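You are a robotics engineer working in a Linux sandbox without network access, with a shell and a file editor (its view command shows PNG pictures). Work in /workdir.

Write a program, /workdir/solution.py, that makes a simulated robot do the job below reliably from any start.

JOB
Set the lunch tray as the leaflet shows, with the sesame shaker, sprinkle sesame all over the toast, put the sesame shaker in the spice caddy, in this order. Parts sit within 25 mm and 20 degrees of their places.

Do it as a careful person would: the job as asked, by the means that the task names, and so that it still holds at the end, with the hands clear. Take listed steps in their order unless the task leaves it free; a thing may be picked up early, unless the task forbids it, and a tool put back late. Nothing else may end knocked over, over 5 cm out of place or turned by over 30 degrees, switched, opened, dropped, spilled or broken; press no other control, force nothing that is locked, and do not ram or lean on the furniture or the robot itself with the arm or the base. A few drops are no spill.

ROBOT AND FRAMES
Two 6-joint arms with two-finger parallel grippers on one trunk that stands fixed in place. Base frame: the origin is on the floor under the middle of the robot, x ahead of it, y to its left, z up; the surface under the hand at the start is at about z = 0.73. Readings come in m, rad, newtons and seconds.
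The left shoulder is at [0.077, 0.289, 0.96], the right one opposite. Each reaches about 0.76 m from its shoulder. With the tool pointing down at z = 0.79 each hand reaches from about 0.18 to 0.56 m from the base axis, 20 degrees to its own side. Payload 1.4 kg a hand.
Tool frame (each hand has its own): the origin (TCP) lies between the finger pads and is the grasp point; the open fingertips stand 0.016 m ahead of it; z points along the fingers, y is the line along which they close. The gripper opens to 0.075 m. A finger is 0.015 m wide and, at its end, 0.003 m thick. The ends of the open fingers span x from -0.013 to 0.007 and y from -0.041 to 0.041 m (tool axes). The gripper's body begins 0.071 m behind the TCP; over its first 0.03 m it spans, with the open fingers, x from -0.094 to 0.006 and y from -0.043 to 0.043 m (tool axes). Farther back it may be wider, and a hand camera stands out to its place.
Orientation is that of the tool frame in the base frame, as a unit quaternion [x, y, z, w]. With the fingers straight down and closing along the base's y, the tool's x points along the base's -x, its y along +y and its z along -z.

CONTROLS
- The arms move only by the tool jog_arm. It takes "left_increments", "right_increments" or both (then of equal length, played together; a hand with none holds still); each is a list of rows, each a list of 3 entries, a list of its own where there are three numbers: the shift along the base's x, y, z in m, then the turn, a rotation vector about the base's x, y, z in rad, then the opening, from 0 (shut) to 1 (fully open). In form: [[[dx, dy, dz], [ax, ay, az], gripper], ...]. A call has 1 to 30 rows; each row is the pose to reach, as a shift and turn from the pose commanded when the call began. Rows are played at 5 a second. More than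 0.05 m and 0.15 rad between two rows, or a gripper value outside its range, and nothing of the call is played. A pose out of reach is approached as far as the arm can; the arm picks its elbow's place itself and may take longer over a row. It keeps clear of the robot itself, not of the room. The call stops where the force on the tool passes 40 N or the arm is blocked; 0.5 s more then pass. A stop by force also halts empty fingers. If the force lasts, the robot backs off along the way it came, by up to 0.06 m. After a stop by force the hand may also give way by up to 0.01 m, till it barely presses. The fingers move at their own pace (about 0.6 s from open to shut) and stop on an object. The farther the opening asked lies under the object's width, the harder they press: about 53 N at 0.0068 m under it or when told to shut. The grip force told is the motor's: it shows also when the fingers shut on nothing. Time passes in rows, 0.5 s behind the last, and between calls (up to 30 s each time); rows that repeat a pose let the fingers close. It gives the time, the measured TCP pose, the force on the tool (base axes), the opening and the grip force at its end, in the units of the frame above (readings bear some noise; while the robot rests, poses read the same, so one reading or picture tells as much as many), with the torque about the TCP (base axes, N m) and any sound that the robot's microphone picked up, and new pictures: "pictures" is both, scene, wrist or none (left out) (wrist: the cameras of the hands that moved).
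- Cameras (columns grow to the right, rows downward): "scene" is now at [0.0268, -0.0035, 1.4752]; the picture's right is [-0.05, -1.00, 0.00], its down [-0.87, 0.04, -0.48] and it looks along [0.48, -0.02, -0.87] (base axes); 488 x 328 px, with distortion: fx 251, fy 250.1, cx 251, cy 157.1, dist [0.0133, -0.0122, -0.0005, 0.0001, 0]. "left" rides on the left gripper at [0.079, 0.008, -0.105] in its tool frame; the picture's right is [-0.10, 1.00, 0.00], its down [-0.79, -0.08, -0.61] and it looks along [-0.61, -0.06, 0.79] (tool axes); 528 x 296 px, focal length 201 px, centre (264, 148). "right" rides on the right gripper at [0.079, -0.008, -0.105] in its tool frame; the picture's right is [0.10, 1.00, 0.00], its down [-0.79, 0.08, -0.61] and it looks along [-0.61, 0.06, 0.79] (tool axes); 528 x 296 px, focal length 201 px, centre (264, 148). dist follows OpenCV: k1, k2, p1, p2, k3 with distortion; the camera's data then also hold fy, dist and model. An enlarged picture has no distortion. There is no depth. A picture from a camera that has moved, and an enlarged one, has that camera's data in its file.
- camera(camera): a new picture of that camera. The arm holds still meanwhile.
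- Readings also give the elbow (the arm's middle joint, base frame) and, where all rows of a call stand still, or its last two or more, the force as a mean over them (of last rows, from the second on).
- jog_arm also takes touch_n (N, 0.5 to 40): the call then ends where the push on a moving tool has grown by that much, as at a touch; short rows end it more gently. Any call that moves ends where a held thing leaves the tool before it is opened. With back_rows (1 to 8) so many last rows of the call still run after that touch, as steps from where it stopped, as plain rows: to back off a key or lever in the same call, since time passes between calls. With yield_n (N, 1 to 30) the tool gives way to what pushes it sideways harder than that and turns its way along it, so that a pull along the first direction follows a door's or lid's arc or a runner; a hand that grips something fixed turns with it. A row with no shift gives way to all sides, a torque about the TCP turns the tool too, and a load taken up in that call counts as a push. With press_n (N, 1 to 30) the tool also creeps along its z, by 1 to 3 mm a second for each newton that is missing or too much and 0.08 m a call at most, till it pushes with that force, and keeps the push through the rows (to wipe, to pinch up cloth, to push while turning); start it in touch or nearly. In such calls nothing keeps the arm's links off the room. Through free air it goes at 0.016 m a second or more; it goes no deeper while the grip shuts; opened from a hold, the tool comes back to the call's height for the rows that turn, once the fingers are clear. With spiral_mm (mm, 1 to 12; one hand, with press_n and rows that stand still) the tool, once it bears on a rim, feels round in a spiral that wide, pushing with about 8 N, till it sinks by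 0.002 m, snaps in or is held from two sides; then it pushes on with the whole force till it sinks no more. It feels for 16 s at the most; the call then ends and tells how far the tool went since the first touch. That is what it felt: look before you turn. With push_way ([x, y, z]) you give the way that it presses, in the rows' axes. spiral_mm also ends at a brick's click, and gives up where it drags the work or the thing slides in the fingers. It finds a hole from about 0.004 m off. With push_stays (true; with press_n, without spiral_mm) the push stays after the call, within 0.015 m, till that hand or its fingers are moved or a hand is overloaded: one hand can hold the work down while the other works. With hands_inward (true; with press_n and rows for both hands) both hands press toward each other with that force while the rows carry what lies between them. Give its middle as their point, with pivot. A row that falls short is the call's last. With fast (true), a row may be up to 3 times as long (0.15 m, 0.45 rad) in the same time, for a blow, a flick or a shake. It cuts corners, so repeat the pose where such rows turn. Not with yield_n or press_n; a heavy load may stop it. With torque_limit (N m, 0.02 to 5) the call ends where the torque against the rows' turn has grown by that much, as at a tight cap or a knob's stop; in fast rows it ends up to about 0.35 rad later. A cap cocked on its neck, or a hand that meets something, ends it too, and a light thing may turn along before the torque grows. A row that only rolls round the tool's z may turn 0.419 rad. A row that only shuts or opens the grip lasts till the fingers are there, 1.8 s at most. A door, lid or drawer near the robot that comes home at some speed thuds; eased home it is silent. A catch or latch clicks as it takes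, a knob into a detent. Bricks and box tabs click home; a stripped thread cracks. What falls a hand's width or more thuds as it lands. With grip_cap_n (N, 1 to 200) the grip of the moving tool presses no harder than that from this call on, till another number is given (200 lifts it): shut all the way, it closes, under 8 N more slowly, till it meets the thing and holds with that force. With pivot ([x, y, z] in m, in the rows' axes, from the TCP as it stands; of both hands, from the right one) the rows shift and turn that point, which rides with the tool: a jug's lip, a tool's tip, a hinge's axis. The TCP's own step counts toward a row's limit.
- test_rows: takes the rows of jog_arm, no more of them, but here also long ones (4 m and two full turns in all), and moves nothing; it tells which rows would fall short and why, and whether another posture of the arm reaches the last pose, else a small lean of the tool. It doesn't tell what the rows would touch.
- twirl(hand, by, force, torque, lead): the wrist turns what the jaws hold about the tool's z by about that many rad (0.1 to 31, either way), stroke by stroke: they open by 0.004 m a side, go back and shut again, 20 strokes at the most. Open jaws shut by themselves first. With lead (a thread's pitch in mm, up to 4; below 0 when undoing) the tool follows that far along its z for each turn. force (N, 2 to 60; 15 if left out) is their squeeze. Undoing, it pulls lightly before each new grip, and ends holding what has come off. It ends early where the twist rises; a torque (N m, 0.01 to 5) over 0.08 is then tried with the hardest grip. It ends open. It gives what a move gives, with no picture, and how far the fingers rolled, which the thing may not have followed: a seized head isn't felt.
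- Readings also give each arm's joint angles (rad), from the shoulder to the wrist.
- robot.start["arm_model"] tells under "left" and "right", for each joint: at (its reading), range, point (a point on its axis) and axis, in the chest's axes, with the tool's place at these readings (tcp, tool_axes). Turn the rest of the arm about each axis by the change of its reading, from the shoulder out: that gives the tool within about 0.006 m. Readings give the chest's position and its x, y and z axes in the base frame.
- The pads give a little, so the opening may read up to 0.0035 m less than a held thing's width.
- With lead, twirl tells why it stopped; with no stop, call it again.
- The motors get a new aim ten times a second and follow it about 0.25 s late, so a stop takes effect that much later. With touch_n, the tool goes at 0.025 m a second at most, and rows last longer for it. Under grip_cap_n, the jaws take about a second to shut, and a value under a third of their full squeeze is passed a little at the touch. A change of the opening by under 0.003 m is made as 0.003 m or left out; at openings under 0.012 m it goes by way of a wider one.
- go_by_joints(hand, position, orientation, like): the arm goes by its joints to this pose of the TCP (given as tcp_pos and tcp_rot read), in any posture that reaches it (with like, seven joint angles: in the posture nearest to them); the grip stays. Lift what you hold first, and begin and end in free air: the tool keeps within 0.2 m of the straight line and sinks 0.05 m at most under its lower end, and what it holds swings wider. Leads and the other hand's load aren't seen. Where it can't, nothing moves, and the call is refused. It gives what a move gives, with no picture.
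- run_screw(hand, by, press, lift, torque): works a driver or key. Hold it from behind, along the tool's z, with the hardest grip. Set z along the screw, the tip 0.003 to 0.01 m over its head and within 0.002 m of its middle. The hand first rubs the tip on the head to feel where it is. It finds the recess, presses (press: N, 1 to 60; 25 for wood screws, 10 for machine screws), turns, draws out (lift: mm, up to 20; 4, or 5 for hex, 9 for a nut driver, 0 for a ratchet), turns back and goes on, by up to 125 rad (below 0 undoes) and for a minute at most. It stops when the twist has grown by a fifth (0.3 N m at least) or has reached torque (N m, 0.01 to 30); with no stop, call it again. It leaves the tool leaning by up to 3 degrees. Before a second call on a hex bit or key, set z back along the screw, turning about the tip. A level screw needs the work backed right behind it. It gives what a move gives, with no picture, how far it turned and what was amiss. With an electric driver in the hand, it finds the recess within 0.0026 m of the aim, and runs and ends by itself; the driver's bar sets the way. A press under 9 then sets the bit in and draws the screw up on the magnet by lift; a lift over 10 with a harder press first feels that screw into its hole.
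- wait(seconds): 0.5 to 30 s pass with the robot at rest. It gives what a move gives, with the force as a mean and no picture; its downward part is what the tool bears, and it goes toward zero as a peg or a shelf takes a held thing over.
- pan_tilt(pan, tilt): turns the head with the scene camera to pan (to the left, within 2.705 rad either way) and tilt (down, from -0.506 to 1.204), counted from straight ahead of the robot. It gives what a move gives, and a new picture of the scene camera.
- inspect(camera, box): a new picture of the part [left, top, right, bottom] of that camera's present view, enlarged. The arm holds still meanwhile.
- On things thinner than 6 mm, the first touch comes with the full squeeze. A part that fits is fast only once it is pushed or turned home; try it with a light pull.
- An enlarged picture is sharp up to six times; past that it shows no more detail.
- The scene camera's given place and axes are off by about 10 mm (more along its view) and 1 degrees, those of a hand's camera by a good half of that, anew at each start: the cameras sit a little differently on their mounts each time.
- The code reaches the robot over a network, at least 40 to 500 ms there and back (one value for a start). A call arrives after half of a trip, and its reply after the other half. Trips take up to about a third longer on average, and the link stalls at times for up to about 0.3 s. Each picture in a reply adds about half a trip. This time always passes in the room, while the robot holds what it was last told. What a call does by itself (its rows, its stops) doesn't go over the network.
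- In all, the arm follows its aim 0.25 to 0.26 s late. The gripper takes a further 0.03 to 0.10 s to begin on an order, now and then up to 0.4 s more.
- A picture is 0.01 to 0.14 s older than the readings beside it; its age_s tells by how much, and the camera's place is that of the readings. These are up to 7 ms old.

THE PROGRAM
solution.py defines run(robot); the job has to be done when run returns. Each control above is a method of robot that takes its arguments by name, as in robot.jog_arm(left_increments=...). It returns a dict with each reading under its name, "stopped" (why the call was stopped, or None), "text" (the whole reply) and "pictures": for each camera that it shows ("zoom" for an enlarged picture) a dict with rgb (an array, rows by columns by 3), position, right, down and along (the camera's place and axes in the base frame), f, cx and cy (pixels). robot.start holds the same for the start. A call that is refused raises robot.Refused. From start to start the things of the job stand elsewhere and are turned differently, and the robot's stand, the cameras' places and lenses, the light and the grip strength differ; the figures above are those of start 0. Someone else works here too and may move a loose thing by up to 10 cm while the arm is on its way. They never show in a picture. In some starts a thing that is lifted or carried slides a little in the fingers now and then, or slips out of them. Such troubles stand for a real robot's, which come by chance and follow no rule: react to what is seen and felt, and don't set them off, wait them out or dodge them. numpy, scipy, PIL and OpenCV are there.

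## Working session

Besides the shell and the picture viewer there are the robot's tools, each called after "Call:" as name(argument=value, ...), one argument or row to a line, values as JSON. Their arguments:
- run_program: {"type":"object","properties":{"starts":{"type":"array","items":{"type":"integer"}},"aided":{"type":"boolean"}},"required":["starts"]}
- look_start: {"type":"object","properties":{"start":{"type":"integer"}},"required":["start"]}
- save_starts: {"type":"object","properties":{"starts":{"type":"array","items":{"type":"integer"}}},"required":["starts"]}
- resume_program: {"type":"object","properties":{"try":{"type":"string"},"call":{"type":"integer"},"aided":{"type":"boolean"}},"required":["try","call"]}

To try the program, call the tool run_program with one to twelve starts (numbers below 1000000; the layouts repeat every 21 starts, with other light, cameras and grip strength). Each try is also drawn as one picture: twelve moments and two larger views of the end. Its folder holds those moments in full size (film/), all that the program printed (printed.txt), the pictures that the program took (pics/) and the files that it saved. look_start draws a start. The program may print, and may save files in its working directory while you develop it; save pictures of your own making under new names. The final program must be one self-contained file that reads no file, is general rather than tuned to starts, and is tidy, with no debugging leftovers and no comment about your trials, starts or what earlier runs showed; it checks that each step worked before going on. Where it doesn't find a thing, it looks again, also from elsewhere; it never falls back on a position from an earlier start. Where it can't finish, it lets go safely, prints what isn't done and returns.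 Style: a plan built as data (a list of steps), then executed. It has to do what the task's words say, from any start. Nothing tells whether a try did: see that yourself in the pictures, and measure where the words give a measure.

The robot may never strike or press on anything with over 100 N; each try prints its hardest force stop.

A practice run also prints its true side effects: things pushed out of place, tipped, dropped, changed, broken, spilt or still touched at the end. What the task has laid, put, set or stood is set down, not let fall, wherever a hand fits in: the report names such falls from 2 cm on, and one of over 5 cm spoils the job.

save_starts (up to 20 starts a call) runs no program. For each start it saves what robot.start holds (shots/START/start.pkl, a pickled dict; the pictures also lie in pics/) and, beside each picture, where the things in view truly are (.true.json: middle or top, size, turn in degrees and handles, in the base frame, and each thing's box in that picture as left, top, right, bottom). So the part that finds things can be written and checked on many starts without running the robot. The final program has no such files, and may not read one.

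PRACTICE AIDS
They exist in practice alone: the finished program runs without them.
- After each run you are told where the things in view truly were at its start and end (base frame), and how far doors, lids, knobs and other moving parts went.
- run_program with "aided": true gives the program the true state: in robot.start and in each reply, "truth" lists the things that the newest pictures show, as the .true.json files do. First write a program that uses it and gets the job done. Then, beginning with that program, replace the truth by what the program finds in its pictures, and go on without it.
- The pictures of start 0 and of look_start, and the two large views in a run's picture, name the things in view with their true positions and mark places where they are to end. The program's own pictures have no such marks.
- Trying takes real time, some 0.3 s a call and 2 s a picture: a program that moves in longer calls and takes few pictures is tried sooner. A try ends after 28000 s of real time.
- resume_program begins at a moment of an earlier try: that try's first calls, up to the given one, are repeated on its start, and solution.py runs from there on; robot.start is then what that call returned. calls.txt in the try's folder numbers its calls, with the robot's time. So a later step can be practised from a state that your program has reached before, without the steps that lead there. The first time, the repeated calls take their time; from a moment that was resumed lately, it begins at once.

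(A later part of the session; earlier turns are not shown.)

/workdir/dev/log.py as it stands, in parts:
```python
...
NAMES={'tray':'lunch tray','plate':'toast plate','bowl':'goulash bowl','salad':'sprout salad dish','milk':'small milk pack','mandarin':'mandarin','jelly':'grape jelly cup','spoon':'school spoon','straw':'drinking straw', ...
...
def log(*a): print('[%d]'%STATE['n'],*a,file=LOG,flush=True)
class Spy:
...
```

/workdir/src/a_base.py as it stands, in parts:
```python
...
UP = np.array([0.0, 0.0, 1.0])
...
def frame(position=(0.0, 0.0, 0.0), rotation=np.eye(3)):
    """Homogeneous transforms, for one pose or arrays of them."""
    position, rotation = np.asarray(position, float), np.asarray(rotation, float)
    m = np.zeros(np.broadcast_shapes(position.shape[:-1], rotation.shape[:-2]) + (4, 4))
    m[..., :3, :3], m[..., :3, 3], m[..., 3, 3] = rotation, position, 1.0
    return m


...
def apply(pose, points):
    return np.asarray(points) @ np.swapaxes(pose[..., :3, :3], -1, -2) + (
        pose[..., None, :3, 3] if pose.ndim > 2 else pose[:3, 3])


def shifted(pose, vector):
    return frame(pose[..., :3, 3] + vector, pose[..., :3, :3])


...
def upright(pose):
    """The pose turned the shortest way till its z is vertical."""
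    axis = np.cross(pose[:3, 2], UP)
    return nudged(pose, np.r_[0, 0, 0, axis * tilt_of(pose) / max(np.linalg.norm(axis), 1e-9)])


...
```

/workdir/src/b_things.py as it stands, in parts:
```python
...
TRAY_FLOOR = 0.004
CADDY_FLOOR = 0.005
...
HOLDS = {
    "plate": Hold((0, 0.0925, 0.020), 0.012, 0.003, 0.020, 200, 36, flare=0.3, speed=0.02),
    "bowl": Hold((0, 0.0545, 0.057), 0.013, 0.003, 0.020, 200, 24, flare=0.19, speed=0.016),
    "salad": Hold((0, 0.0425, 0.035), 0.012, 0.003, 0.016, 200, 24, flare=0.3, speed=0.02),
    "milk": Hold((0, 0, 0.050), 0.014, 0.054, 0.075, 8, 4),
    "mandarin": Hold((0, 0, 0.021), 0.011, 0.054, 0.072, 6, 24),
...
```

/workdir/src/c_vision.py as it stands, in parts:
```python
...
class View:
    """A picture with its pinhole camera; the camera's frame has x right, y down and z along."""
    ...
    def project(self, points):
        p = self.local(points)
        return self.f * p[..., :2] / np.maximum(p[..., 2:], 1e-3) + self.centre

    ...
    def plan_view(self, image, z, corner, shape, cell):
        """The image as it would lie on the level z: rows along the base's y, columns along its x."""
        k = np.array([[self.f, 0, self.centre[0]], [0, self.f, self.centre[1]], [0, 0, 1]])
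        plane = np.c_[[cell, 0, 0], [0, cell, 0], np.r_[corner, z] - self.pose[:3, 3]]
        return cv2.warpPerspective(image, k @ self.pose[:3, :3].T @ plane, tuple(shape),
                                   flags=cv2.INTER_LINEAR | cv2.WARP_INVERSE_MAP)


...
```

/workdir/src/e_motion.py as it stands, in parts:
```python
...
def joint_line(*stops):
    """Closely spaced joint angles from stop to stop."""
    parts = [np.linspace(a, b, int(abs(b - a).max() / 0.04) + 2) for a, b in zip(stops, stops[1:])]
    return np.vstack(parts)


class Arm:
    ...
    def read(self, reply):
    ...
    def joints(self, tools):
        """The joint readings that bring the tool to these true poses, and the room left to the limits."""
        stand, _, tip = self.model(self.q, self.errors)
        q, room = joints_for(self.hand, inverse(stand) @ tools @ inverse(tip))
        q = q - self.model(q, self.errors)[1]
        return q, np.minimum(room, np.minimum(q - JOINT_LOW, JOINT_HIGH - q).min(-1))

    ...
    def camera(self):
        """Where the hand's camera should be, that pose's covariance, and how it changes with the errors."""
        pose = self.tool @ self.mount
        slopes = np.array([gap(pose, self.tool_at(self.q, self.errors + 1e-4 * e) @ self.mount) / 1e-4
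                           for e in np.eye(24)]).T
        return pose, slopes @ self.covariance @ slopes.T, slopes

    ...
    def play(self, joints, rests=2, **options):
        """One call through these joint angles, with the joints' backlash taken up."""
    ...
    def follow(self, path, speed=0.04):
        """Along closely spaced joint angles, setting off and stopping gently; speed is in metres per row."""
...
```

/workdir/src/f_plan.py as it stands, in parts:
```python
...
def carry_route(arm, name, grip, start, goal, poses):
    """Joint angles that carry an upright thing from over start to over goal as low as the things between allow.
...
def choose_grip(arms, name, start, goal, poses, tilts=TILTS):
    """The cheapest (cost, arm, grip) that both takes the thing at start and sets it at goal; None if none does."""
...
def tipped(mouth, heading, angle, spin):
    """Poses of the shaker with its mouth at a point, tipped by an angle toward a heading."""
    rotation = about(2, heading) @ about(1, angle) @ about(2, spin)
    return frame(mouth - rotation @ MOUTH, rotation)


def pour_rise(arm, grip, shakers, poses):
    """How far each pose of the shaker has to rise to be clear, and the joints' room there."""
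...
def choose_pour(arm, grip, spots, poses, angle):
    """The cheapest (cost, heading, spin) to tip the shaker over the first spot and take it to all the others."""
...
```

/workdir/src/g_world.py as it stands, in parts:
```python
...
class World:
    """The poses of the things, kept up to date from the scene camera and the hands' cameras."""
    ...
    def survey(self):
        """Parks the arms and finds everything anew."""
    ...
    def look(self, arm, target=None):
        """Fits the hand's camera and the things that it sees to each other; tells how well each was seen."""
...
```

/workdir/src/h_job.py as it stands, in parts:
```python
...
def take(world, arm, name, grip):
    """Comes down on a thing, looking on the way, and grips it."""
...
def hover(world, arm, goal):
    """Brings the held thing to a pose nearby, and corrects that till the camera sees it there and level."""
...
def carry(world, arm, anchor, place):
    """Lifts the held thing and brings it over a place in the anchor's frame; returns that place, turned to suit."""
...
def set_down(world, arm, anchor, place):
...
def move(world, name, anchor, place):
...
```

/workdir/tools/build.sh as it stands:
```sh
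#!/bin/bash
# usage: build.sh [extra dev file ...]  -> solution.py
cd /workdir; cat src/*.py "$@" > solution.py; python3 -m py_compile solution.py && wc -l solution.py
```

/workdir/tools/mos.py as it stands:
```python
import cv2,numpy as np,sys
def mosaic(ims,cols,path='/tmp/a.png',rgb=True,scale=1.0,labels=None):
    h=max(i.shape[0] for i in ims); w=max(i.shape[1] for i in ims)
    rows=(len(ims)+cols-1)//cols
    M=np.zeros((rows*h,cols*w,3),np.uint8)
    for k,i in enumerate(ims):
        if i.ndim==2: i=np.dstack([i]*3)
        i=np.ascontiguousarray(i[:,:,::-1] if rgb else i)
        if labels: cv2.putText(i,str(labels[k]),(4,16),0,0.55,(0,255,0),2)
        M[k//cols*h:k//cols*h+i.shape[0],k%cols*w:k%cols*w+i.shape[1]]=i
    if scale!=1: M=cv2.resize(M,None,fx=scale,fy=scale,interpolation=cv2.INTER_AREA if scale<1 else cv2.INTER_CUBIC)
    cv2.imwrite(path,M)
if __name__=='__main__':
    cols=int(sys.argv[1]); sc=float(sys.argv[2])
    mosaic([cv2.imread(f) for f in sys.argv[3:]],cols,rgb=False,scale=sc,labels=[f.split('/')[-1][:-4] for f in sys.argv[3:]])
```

```bash
cd /workdir && cat > dev/t_pour.py <<'EOF'

def run(robot):
    w=World(Spy(robot)); robot=w.robot
    def snap(tag):
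        eye=View(STATE['whole']); u=eye.project(w.poses['toast'][:3,3]+[0,0,0.04]+[0.02,0,0])
        r=robot.inspect(camera='scene',box=[int(u[0]-50),int(u[1]-34),int(u[0]+50),int(u[1]+33)])
        cv2.imwrite('s%03d_%s.jpg'%(STATE['n'],tag),r['pictures']['zoom']['rgb'][...,::-1])
        log(tag,[t for t in r['truth'] if 'sesame' in t['name'] or t['name'] not in list(NAMES.values())+['spice caddy','spoon rest','straw holder','school lunch leaflet']])
    try:
        w.survey(); STATE['whole']=robot.camera(camera='scene')['pictures']['scene']
        move(w,'plate','tray',frame([-0.072,-0.031,TRAY_FLOOR])); w.survey()
        place=frame([0,0,CADDY_FLOOR])
        _,arm,grip=choose_grip(w.arms[:1],'shaker',w.poses['shaker'],w.poses['caddy']@place,w.poses,np.radians([-56,56,-50,50]))
        take(w,arm,'shaker',grip)
        start=upright(w.poses['shaker']); hover(w,arm,lambda: shifted(start,0.015*UP))
        others={k:v for k,v in w.poses.items() if k!='shaker'}
        spots=apply(w.poses['toast'],[[0,0,0.022],[.035,.035,.022],[-.035,.035,.022],[-.035,-.035,.022],[.035,-.035,.022]])
        A=np.radians(125); c,h,sp=choose_pour(arm,arm.grip,spots,others,A); log('pour',c,h,sp)
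        angles=np.linspace(0,A,26); S=tipped(spots[0],h,angles,sp); rise,room=pour_rise(arm,arm.grip,S,others); log(rise*1000,room)
        S=shifted(S,np.outer(rise,UP))
        way=carry_route(arm,'shaker',arm.grip,start,S[0],others)
        arm.follow(way[1]); Q=arm.joints(S@arm.grip)[0]; arm.follow(Q[:1]); snap('0')
        for a,b in ((0,13),(13,19),(19,23),(23,26)):
            arm.follow(Q[a:b],0.02); robot.wait(seconds=2); snap('a%d'%np.degrees(angles[b-1]))
        w.look(arm)
        for amp,fast in ((0.01,False),(0.025,False),(0.04,True)):
            qs=[arm.joints(shifted(S[-1],UP*amp*k)@arm.grip)[0] for k in (1,0,1,0,1,0)]
            arm.play(qs,fast=fast); snap('shake%g'%amp)
        arm.follow(Q[::-1],0.03); snap('up')
        set_down(w,arm,'caddy',carry(w,arm,'caddy',place)); w.survey(); snap('end')
    except Exception: print(traceback.format_exc()[-500:])
EOF
tools/build.sh dev/log.py dev/t_pour.py
```

```text
1346 solution.py
```

Call:
run_program(
  starts=[1],
  aided=true,
)

```text
start 1: the program ran to its end; ended at 175 s after 95 calls; force stops 0; side effects: ln shaker is still touched; picture: runs/013_start1/film.png
truly, at the start (base frame, m): lunch tray middle [0.356, 0.016, 0.738], turned 91.0 degrees; toast plate middle [0.295, 0.332, 0.74], turned -84.0 degrees; goulash bowl middle [0.277, -0.272, 0.758], turned 10.0 degrees; sprout salad dish middle [0.424, -0.232, 0.747], turned -94.0 degrees; small milk pack middle [0.283, -0.538, 0.766], turned -42.0 degrees; mandarin middle [0.266, -0.457, 0.75], turned 178.0 degrees; grape jelly cup middle [0.625, -0.389, 0.747], turned 27.0 degrees; school spoon middle [0.463, -0.371, 0.746], turned -95.0 degrees; drinking straw middle [0.603, -0.226, 0.797], turned -68.0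 degrees; sesame shaker middle [0.517, 0.245, 0.773], turned -145.0 degrees; honey toast middle [0.296, 0.332, 0.743]; caddy top [0.478, 0.384, 0.735], turned -67.0 degrees; spice caddy middle [0.478, 0.384, 0.741], turned -67.0 degrees; spoon rest middle [0.463, -0.364, 0.736], turned -95.0 degrees; school lunch leaflet middle [0.71, 0.065, 0.863], turned -81.0 degrees; straw holder middle [0.603, -0.226, 0.747], turned -68.0 degrees
truly, at the end (base frame, m): lunch tray middle [0.356, 0.016, 0.738], turned 91.0 degrees; toast plate middle [0.322, 0.086, 0.744], turned -88.0 degrees; goulash bowl middle [0.277, -0.272, 0.758], turned 10.0 degrees; sprout salad dish middle [0.424, -0.232, 0.747], turned -94.0 degrees; small milk pack middle [0.283, -0.538, 0.766], turned -42.0 degrees; mandarin middle [0.266, -0.457, 0.75], turned 178.0 degrees; grape jelly cup middle [0.625, -0.389, 0.747], turned 27.0 degrees; school spoon middle [0.463, -0.371, 0.746], turned -95.0 degrees; drinking straw middle [0.603, -0.226, 0.797], turned -68.0 degrees; sesame shaker middle [0.323, 0.085, 0.801], turned -67.0 degrees; honey toast middle [0.32, 0.085, 0.747]; school lunch leaflet middle [0.71, 0.065, 0.863], turned -81.0 degrees; straw holder middle [0.603, -0.226, 0.747], turned -68.0 degrees
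"solution.py", line 1212, in carry
    hover(world, arm, lambda: shifted(start, rise * UP))
    ~~~~~^^^^^^^^^^^^^^^^^^^^^^^^^^^^^^^^^^^^^^^^^^^^^^^
  File "solution.py", line 1199, in hover
    arm.reach(goal() @ arm.grip, 0.008, 0.002)
    ~~~~~~~~~^^^^^^^^^^^^^^^^^^^^^^^^^^^^^^^^^
  File "solution.py", line 1291, in g
    out=f(*a,**k); after(out,*a,**k); return out
  File "solution.py", line 736, in reach
    raise Trouble("a pose is out of reach")
<run_path>.Trouble: a pose is out of reach
```

```bash
cd /workdir/runs/013_start1 && sed 's/np.float64//g' log.txt | awk '/choose shaker/{f=1} f' | cut -c1-290; python3 ../../tools/mos.py 4 0.7 s*.jpg
```

```text
[57] choose shaker ((0.63), 'left', 'tilt 50')
[60] look l d [ 1  0  1 -4 -3  3] tra 1.00/33 jel 0.47/32 sal 0.83/18 spo 1.00/22 str 0.35/20 sha 0.83/18 | shaker pos [529.2 233.2 730. ] tilt 0.0 TRUE [0.517, 0.245, 0.773] z0 0.73 tilt 0 yaw -145.0
[61]   reach err [ 0.   0.3  1.5  1.8 -1.8  1.8] F [-2.6 -0.2  1. ]
[62] look l d [ 0  0  1  0 -2 -1] tra 1.00/39 jel 0.23/31 sal 0.55/11 spo 0.57/7 str 0.50/22 sha 0.70/20 | shaker pos [528.1 234.4 729.9] tilt 0.0 TRUE [0.517, 0.245, 0.773] z0 0.73 tilt 0 yaw -145.0
[63]   reach err [-1.3 -0.2 -0.6  2.1  2.6 -1. ] F [0.2 0.6 0.3]
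[66]   reach err [ 0.8  1.   0.7 -2.4 -7.9  1.8] F [ 2.6 -0.2 -1.9]
[67]   fingers 0.0 width 0.0412 grip 22.5 F [ 1.5 -0.8 -1.3]
[68]   reach err [-0.4 -0.9  0.2 -1.3  0.7 -0.6] F [ 0.8  0.4 -3.4]
[69] look l d [-1 -1 -1 -2  3 -3] tra 0.98/54 jel 0.31/32 sal 0.00/11 str 0.41/22 cad 0.04/28 sha 0.20/20 | shaker pos [527.4 234.5 743.8] tilt 0.2 TRUE [0.516, 0.243, 0.788] z0 0.745 tilt 0 yaw -145.0
[69] pour 2.9850702930673862 1.0471975511965976 0.2617993877991494
[69] [ 98.   99.4 100.2 100.3  99.8  98.5  96.6  94.1  90.9  87.2  82.8  77.9  72.6  66.7  60.5  53.9  46.9  39.7  32.3  29.5  32.2  37.9  44.2  50.4  56.4  62.3] [0.2 0.2 0.3 0.3 0.3 0.4 0.4 0.4 0.4 0.5 0.5 0.5 0.5 0.5 0.6 0.6 0.6 0.6 0.6 0.7 0.6 0.5 0.4 0.3 0.2 0.2]
[72] 0 [{'name': 'sesame shaker', 'centre': [0.323, 0.084, 0.799], 'size': [0.042, 0.042, 0.086], 'yaw': -70.0, 'tilt': 1, 'foot_top_z': [0.755, 0.842]}]
[76] a60 [{'name': 'sesame shaker', 'centre': [0.298, 0.042, 0.799], 'size': [0.042, 0.042, 0.086], 'yaw': -53.0, 'tilt': 60, 'foot_top_z': [0.752, 0.846]}]
[79] a90 [{'name': 'sesame shaker', 'centre': [0.291, 0.035, 0.787], 'size': [0.042, 0.042, 0.086], 'yaw': -30.0, 'tilt': 90, 'foot_top_z': [0.758, 0.817]}]
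[82] a110 [{'name': 'sesame shaker', 'centre': [0.29, 0.039, 0.818], 'size': [0.042, 0.042, 0.086], 'yaw': -14.0, 'tilt': 110, 'foot_top_z': [0.775, 0.86]}]
[85] a125 [{'name': 'sesame shaker', 'centre': [0.298, 0.042, 0.85], 'size': [0.042, 0.042, 0.086], 'yaw': -4.0, 'tilt': 126, 'foot_top_z': [0.801, 0.899]}]
[86] look l d [-2  0  1 -7  2 -8] tra 0.82/56 pla 0.77/13 bow 0.62/32 mil 0.15/33 jel 0.38/32 man 1.00/8 sal 0.69/26 spo 0.85/27 str 0.72/36 sha 0.95/19 | shaker pos [290.8  -0.6 870.9] tilt 124.5 TRUE [0.298, 0.042, 0.85] z0 0.801 tilt 126 yaw -4.0
[88] shake0.01 [{'name': 'sesame shaker', 'centre': [0.304, 0.055, 0.846], 'size': [0.042, 0.042, 0.086], 'yaw': -3.0, 'tilt': 126, 'foot_top_z': [0.797, 0.896]}]
[90] shake0.025 [{'name': 'sesame shaker', 'centre': [0.305, 0.054, 0.846], 'size': [0.042, 0.042, 0.086], 'yaw': -4.0, 'tilt': 126, 'foot_top_z': [0.797, 0.895]}]
[92] shake0.04 [{'name': 'sesame shaker', 'centre': [0.303, 0.055, 0.846], 'size': [0.042, 0.042, 0.086], 'yaw': -4.0, 'tilt': 126, 'foot_top_z': [0.797, 0.895]}]
[95] up [{'name': 'sesame shaker', 'centre': [0.323, 0.085, 0.801], 'size': [0.042, 0.042, 0.086], 'yaw': -67.0, 'tilt': 3, 'foot_top_z': [0.757, 0.845]}]
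```

View /tmp/a.png

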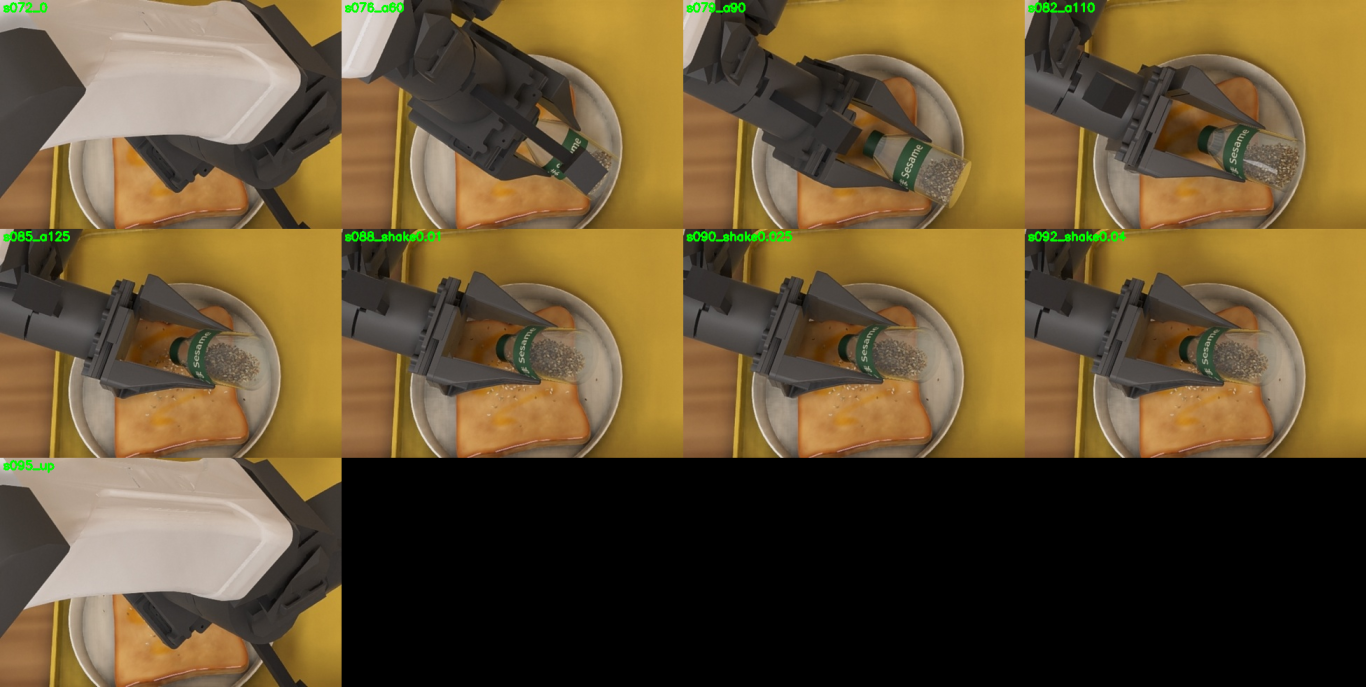

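```bash
cd /workdir/runs/013_start1 && python3 ../../tools/mos.py 2 1.4 s082*.jpg s085*.jpg s088*.jpg s092*.jpg
```

```text
(no output)
```

View /tmp/a.png

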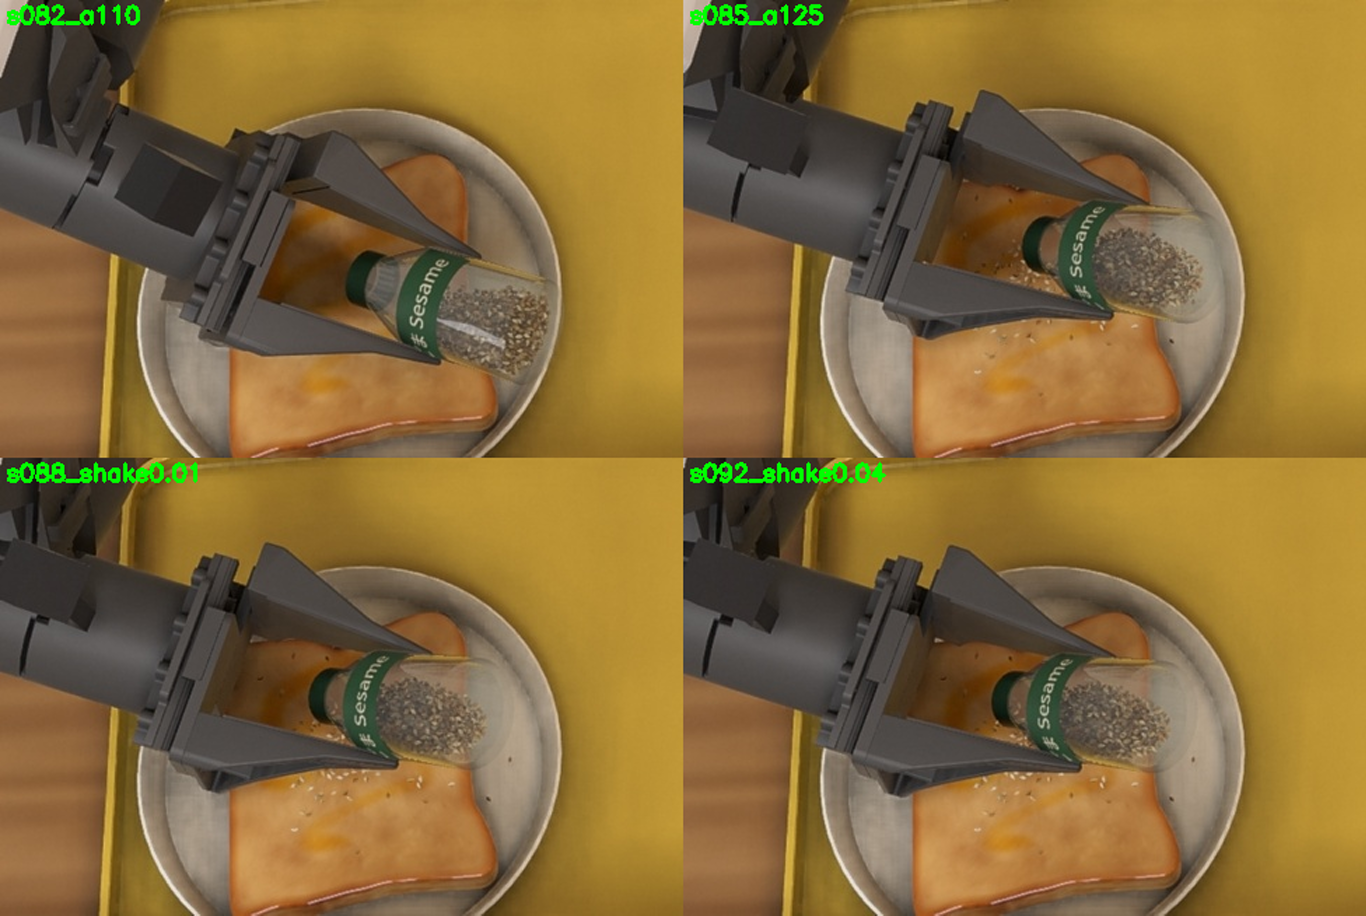

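```bash
cd /workdir/runs/013_start1 && ls pics | tail -22 | tr '\n' ' '; python3 ../../tools/mos.py 2 1.3 v062.jpg v069.jpg v086.jpg film/11*.png
```

```text
086_left.json 086_left.png 090_zoom.json 090_zoom.png 095_zoom.json 095_zoom.png 099_zoom.json 099_zoom.png 102_zoom.json 102_zoom.png 106_zoom.json 106_zoom.png 107_left.json 107_left.png 109_zoom.json 109_zoom.png 111_zoom.json 111_zoom.png 114_zoom.json 114_zoom.png 118_zoom.json 118_zoom.png 
```

View /tmp/a.png

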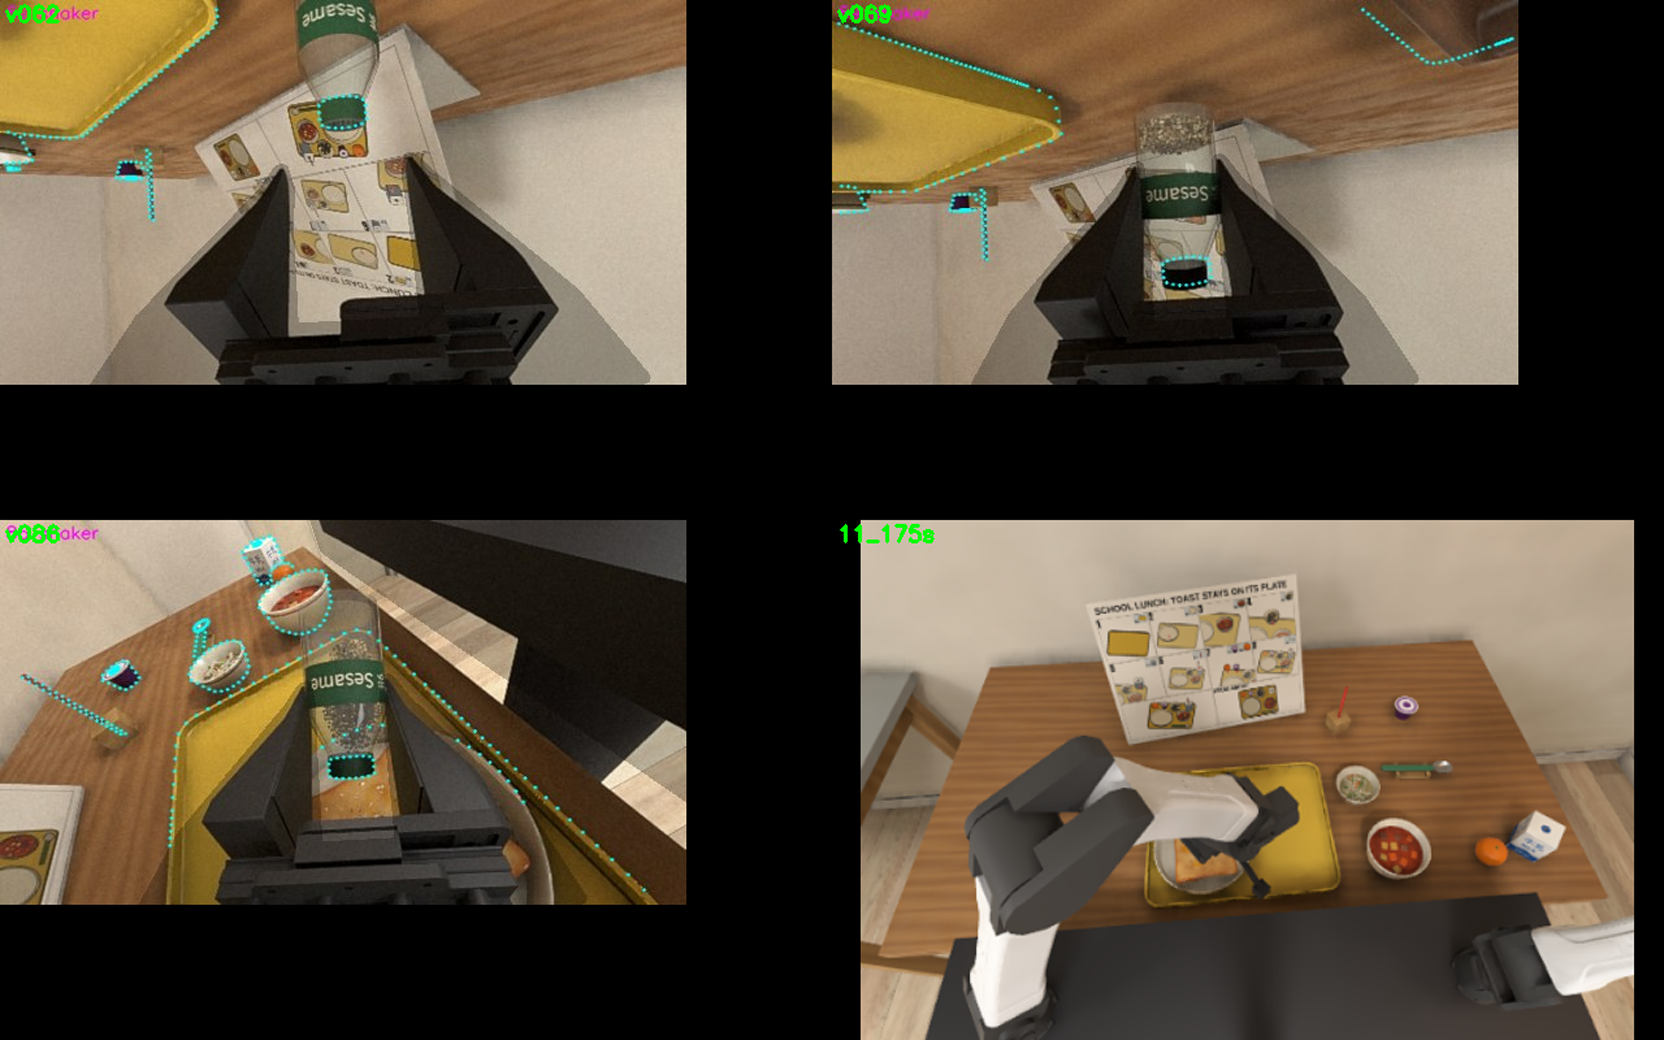

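```bash
cd /workdir && cat > dev/t_pour.py <<'EOF'

def run(robot):
    w=World(Spy(robot)); robot=w.robot
    def snap(tag):
        eye=View(STATE['whole'],pose=w.eye); u=eye.project(w.poses['toast'][:3,3]+[0,0,0.02])
        r=robot.inspect(camera='scene',box=[int(u[0]-60),int(u[1]-40),int(u[0]+60),int(u[1]+40)])
        v=View(r['pictures']['zoom'],w.gains,w.eye); c=w.poses['toast'][:2,3]
        cv2.imwrite('s%03d_%s.png'%(STATE['n'],tag),v.plan_view(v.rgb,0.755,c-0.12,(400,400),0.0006).clip(0,255).astype(np.uint8)[...,::-1])
    try:
        w.survey(); STATE['whole']=robot.camera(camera='scene')['pictures']['scene']
        move(w,'plate','tray',frame([-0.072,-0.031,TRAY_FLOOR])); w.survey()
        place=frame([0,0,CADDY_FLOOR]); HOLDS['shaker']=HOLDS['shaker']._replace(point=(0,0,0.05))
        _,arm,grip=choose_grip(w.arms[:1],'shaker',w.poses['shaker'],w.poses['caddy']@place,w.poses,np.radians([-58,58]))
        take(w,arm,'shaker',grip)
        start=upright(w.poses['shaker']); hover(w,arm,lambda: shifted(start,0.015*UP))
        others={k:v for k,v in w.poses.items() if k!='shaker'}
        spots=apply(w.poses['toast'],[[0,0,0.022]])
        for A in (145,140,135,130):
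            c,h,sp=choose_pour(arm,arm.grip,spots,others,np.radians(A)); log('pour',A,c,h,sp)
            if np.isfinite(c): break
        deg=np.arange(0,A+1,5); S=tipped(spots[0],h,np.radians(deg),sp); rise,room=pour_rise(arm,arm.grip,S,others); log(rise*1000,room)
        S=shifted(S,np.outer(rise,UP))
        way=carry_route(arm,'shaker',arm.grip,start,S[0],others)
        arm.follow(way[1]); Q=arm.joints(S@arm.grip)[0]; arm.follow(Q[:13])
        high=arm.joints(shifted(S[12],0.06*UP)@arm.grip)[0]; away=high+[-1.0,0,0,0,0,0]
        def out(tag):
            arm.follow(joint_line(arm.q,high,away)); snap(tag); arm.follow(joint_line(arm.q,high,Q[12]))
        out('0')
        for a,kind,amp in ((125,'none',0),(125,'wait',6),(125,'axis',0.02),(125,'axis',0.045),(125,'side',0.02),(A,'none',0),(A,'wait',6),(A,'axis',0.02),(115,'axis',0.03),(A,'axis',0.045)):
            k=a//5; arm.follow(Q[12:k+1],0.03)
            if kind=='wait': robot.wait(seconds=amp)
            elif kind!='none':
                way=-S[k][:3,2] if kind=='axis' else (S[k]@arm.grip)[:3,1]
                arm.play([arm.joints(shifted(S[k],way*amp*j)@arm.grip)[0] for j in (1,0)*6],fast=amp>0.04)
            arm.follow(Q[12:k+1][::-1],0.03); out('%d%s%g'%(a,kind,amp))
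    except Exception: print(traceback.format_exc()[-500:])
EOF
tools/build.sh dev/log.py dev/t_pour.py
cat > /tmp/cnt.py <<'EOF'
exec(open('/workdir/tools/dv.py').read())
fs=sorted(glob.glob(sys.argv[1]+'/s*.png')); ims=[cv2.imread(f)[...,::-1] for f in fs]; out=[]; lab=[]
for a,b,f in zip(ims,ims[1:],fs[1:]):
    a=a.astype(np.float32); b=b.astype(np.float32); d=cv2.GaussianBlur(b-a,(0,0),0.9); d-=cv2.medianBlur(d,5)*0+cv2.GaussianBlur(d,(0,0),8)
    m=abs(d).max(2); pk=(m>14)&(m==cv2.dilate(m,np.ones((5,5)))); v,u=np.nonzero(pk); r=np.hypot(u-200,v-200)*0.6
    print(os.path.basename(f),len(u),'mean',(np.mean(u)-200)*0.6,(np.mean(v)-200)*0.6,'r pct',np.percentile(r,[50,80,95]) if len(u) else '')
    out.append(np.clip(128+2*d,0,255).astype(np.uint8)); lab.append(os.path.basename(f))
mosaic(out+[ims[-1]],4,scale=0.8,labels=lab+['end'])
EOF
```

```text
1351 solution.py
```

Call:
run_program(
  starts=[1],
  aided=true,
)

```text
start 1: the program ran to its end; ended at 364 s after 123 calls; force stops 0; side effects: ln shaker is still touched; picture: runs/014_start1/film.png
truly, at the start (base frame, m): lunch tray middle [0.356, 0.016, 0.738], turned 91.0 degrees; toast plate middle [0.295, 0.332, 0.74], turned -84.0 degrees; goulash bowl middle [0.277, -0.272, 0.758], turned 10.0 degrees; sprout salad dish middle [0.424, -0.232, 0.747], turned -94.0 degrees; small milk pack middle [0.283, -0.538, 0.766], turned -42.0 degrees; mandarin middle [0.266, -0.457, 0.75], turned 178.0 degrees; grape jelly cup middle [0.625, -0.389, 0.747], turned 27.0 degrees; school spoon middle [0.463, -0.371, 0.746], turned -95.0 degrees; drinking straw middle [0.603, -0.226, 0.797], turned -68.0 degrees; sesame shaker middle [0.517, 0.245, 0.773], turned -145.0 degrees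; honey toast middle [0.296, 0.332, 0.743]; caddy top [0.478, 0.384, 0.735], turned -67.0 degrees; spice caddy middle [0.478, 0.384, 0.741], turned -67.0 degrees; spoon rest middle [0.463, -0.364, 0.736], turned -95.0 degrees; school lunch leaflet middle [0.71, 0.065, 0.863], turned -81.0 degrees; straw holder middle [0.603, -0.226, 0.747], turned -68.0 degrees
truly, at the end (base frame, m): lunch tray middle [0.356, 0.016, 0.738], turned 91.0 degrees; toast plate middle [0.321, 0.088, 0.744], turned -82.0 degrees; goulash bowl middle [0.277, -0.272, 0.758], turned 10.0 degrees; sprout salad dish middle [0.424, -0.232, 0.747], turned -94.0 degrees; small milk pack middle [0.283, -0.538, 0.766], turned -42.0 degrees; mandarin middle [0.266, -0.457, 0.75], turned 178.0 degrees; grape jelly cup middle [0.625, -0.389, 0.747], turned 27.0 degrees; school spoon middle [0.463, -0.371, 0.746], turned -95.0 degrees; drinking straw middle [0.603, -0.226, 0.797], turned -68.0 degrees; sesame shaker middle [0.299, 0.059, 0.806], turned -142.0 degrees; honey toast middle [0.32, 0.082, 0.747]; spice caddy middle [0.478, 0.384, 0.741], turned -67.0 degrees; school lunch leaflet middle [0.71, 0.065, 0.863], turned -81.0 degrees; straw holder middle [0.603, -0.226, 0.747], turned -68.0 degrees
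```

```bash
cd /workdir && sed 's/np.float64//g' runs/014_start1/log.txt | awk '/ pour /{f=1} f' | cut -c1-290; python3 /tmp/cnt.py runs/014_start1
```

```text
[60] pour 145 inf 3.926990816987241 0.2617993877991494
[60] pour 140 4.135777127754657 0.7853981633974483 5.759586531581287
[60] [187.4 176.6 165.4 154.1 142.6 131.1 119.7 108.4  97.3  87.2  82.8  77.9  72.6  66.7  60.5  53.9  46.9  41.   37.8  34.3  33.3  38.8  44.2  50.6  57.3  63.6  69.5  75.   80. ] [0.6 0.7 0.8 0.7 0.7 0.7 0.7 0.7 0.6 0.6 0.6 0.6 0.6 0.6 0.6 0.7 0.7 0.7 0.7 0.7 0.6 0.5 0.5 0.4 0.3 0.2 0.2 
[95]   ! jog_arm None the left forearm leant on something, up to 6 N
[96]   ! jog_arm None the left forearm leant on something, up to 5 N
[107]   ! jog_arm None the left forearm leant on something, up to 10 N
[108]   ! jog_arm None the left forearm leant on something, up to 13 N
[118]   ! jog_arm None the left forearm leant on something, up to 4 N
[119]   ! jog_arm None the left forearm leant on something, up to 6 N
s069_125none0.png 94 mean -23.77659574468085 17.92978723404255 r pct [62.88  74.088 81.399]
s075_125wait6.png 1 mean -50.4 51.0 r pct [71.702 71.702 71.702]
s081_125axis0.02.png 1 mean 33.6 15.0 r pct [36.796 36.796 36.796]
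s087_125axis0.045.png 238 mean 5.062184873949588 1.1873949579831902 r pct [26.136 37.474 58.33 ]
s093_125side0.02.png 24 mean 11.000000000000005 4.05 r pct [24.537 54.051 69.227]
s098_140none0.png 352 mean 0.1142045454545439 16.269886363636367 r pct [ 36.256  91.492 108.639]
s104_140wait6.png 76 mean 13.973684210526311 17.257894736842108 r pct [26.294 40.339 47.924]
s110_140axis0.02.png 592 mean -4.0844594594594525 3.0729729729729685 r pct [40.312 64.947 78.996]
s116_115axis0.03.png 192 mean 4.940625 11.600000000000005 r pct [26.284 41.644 67.542]
s122_140axis0.045.png 192 mean 0.31875 10.55625 r pct [25.856 34.452 46.573]
```

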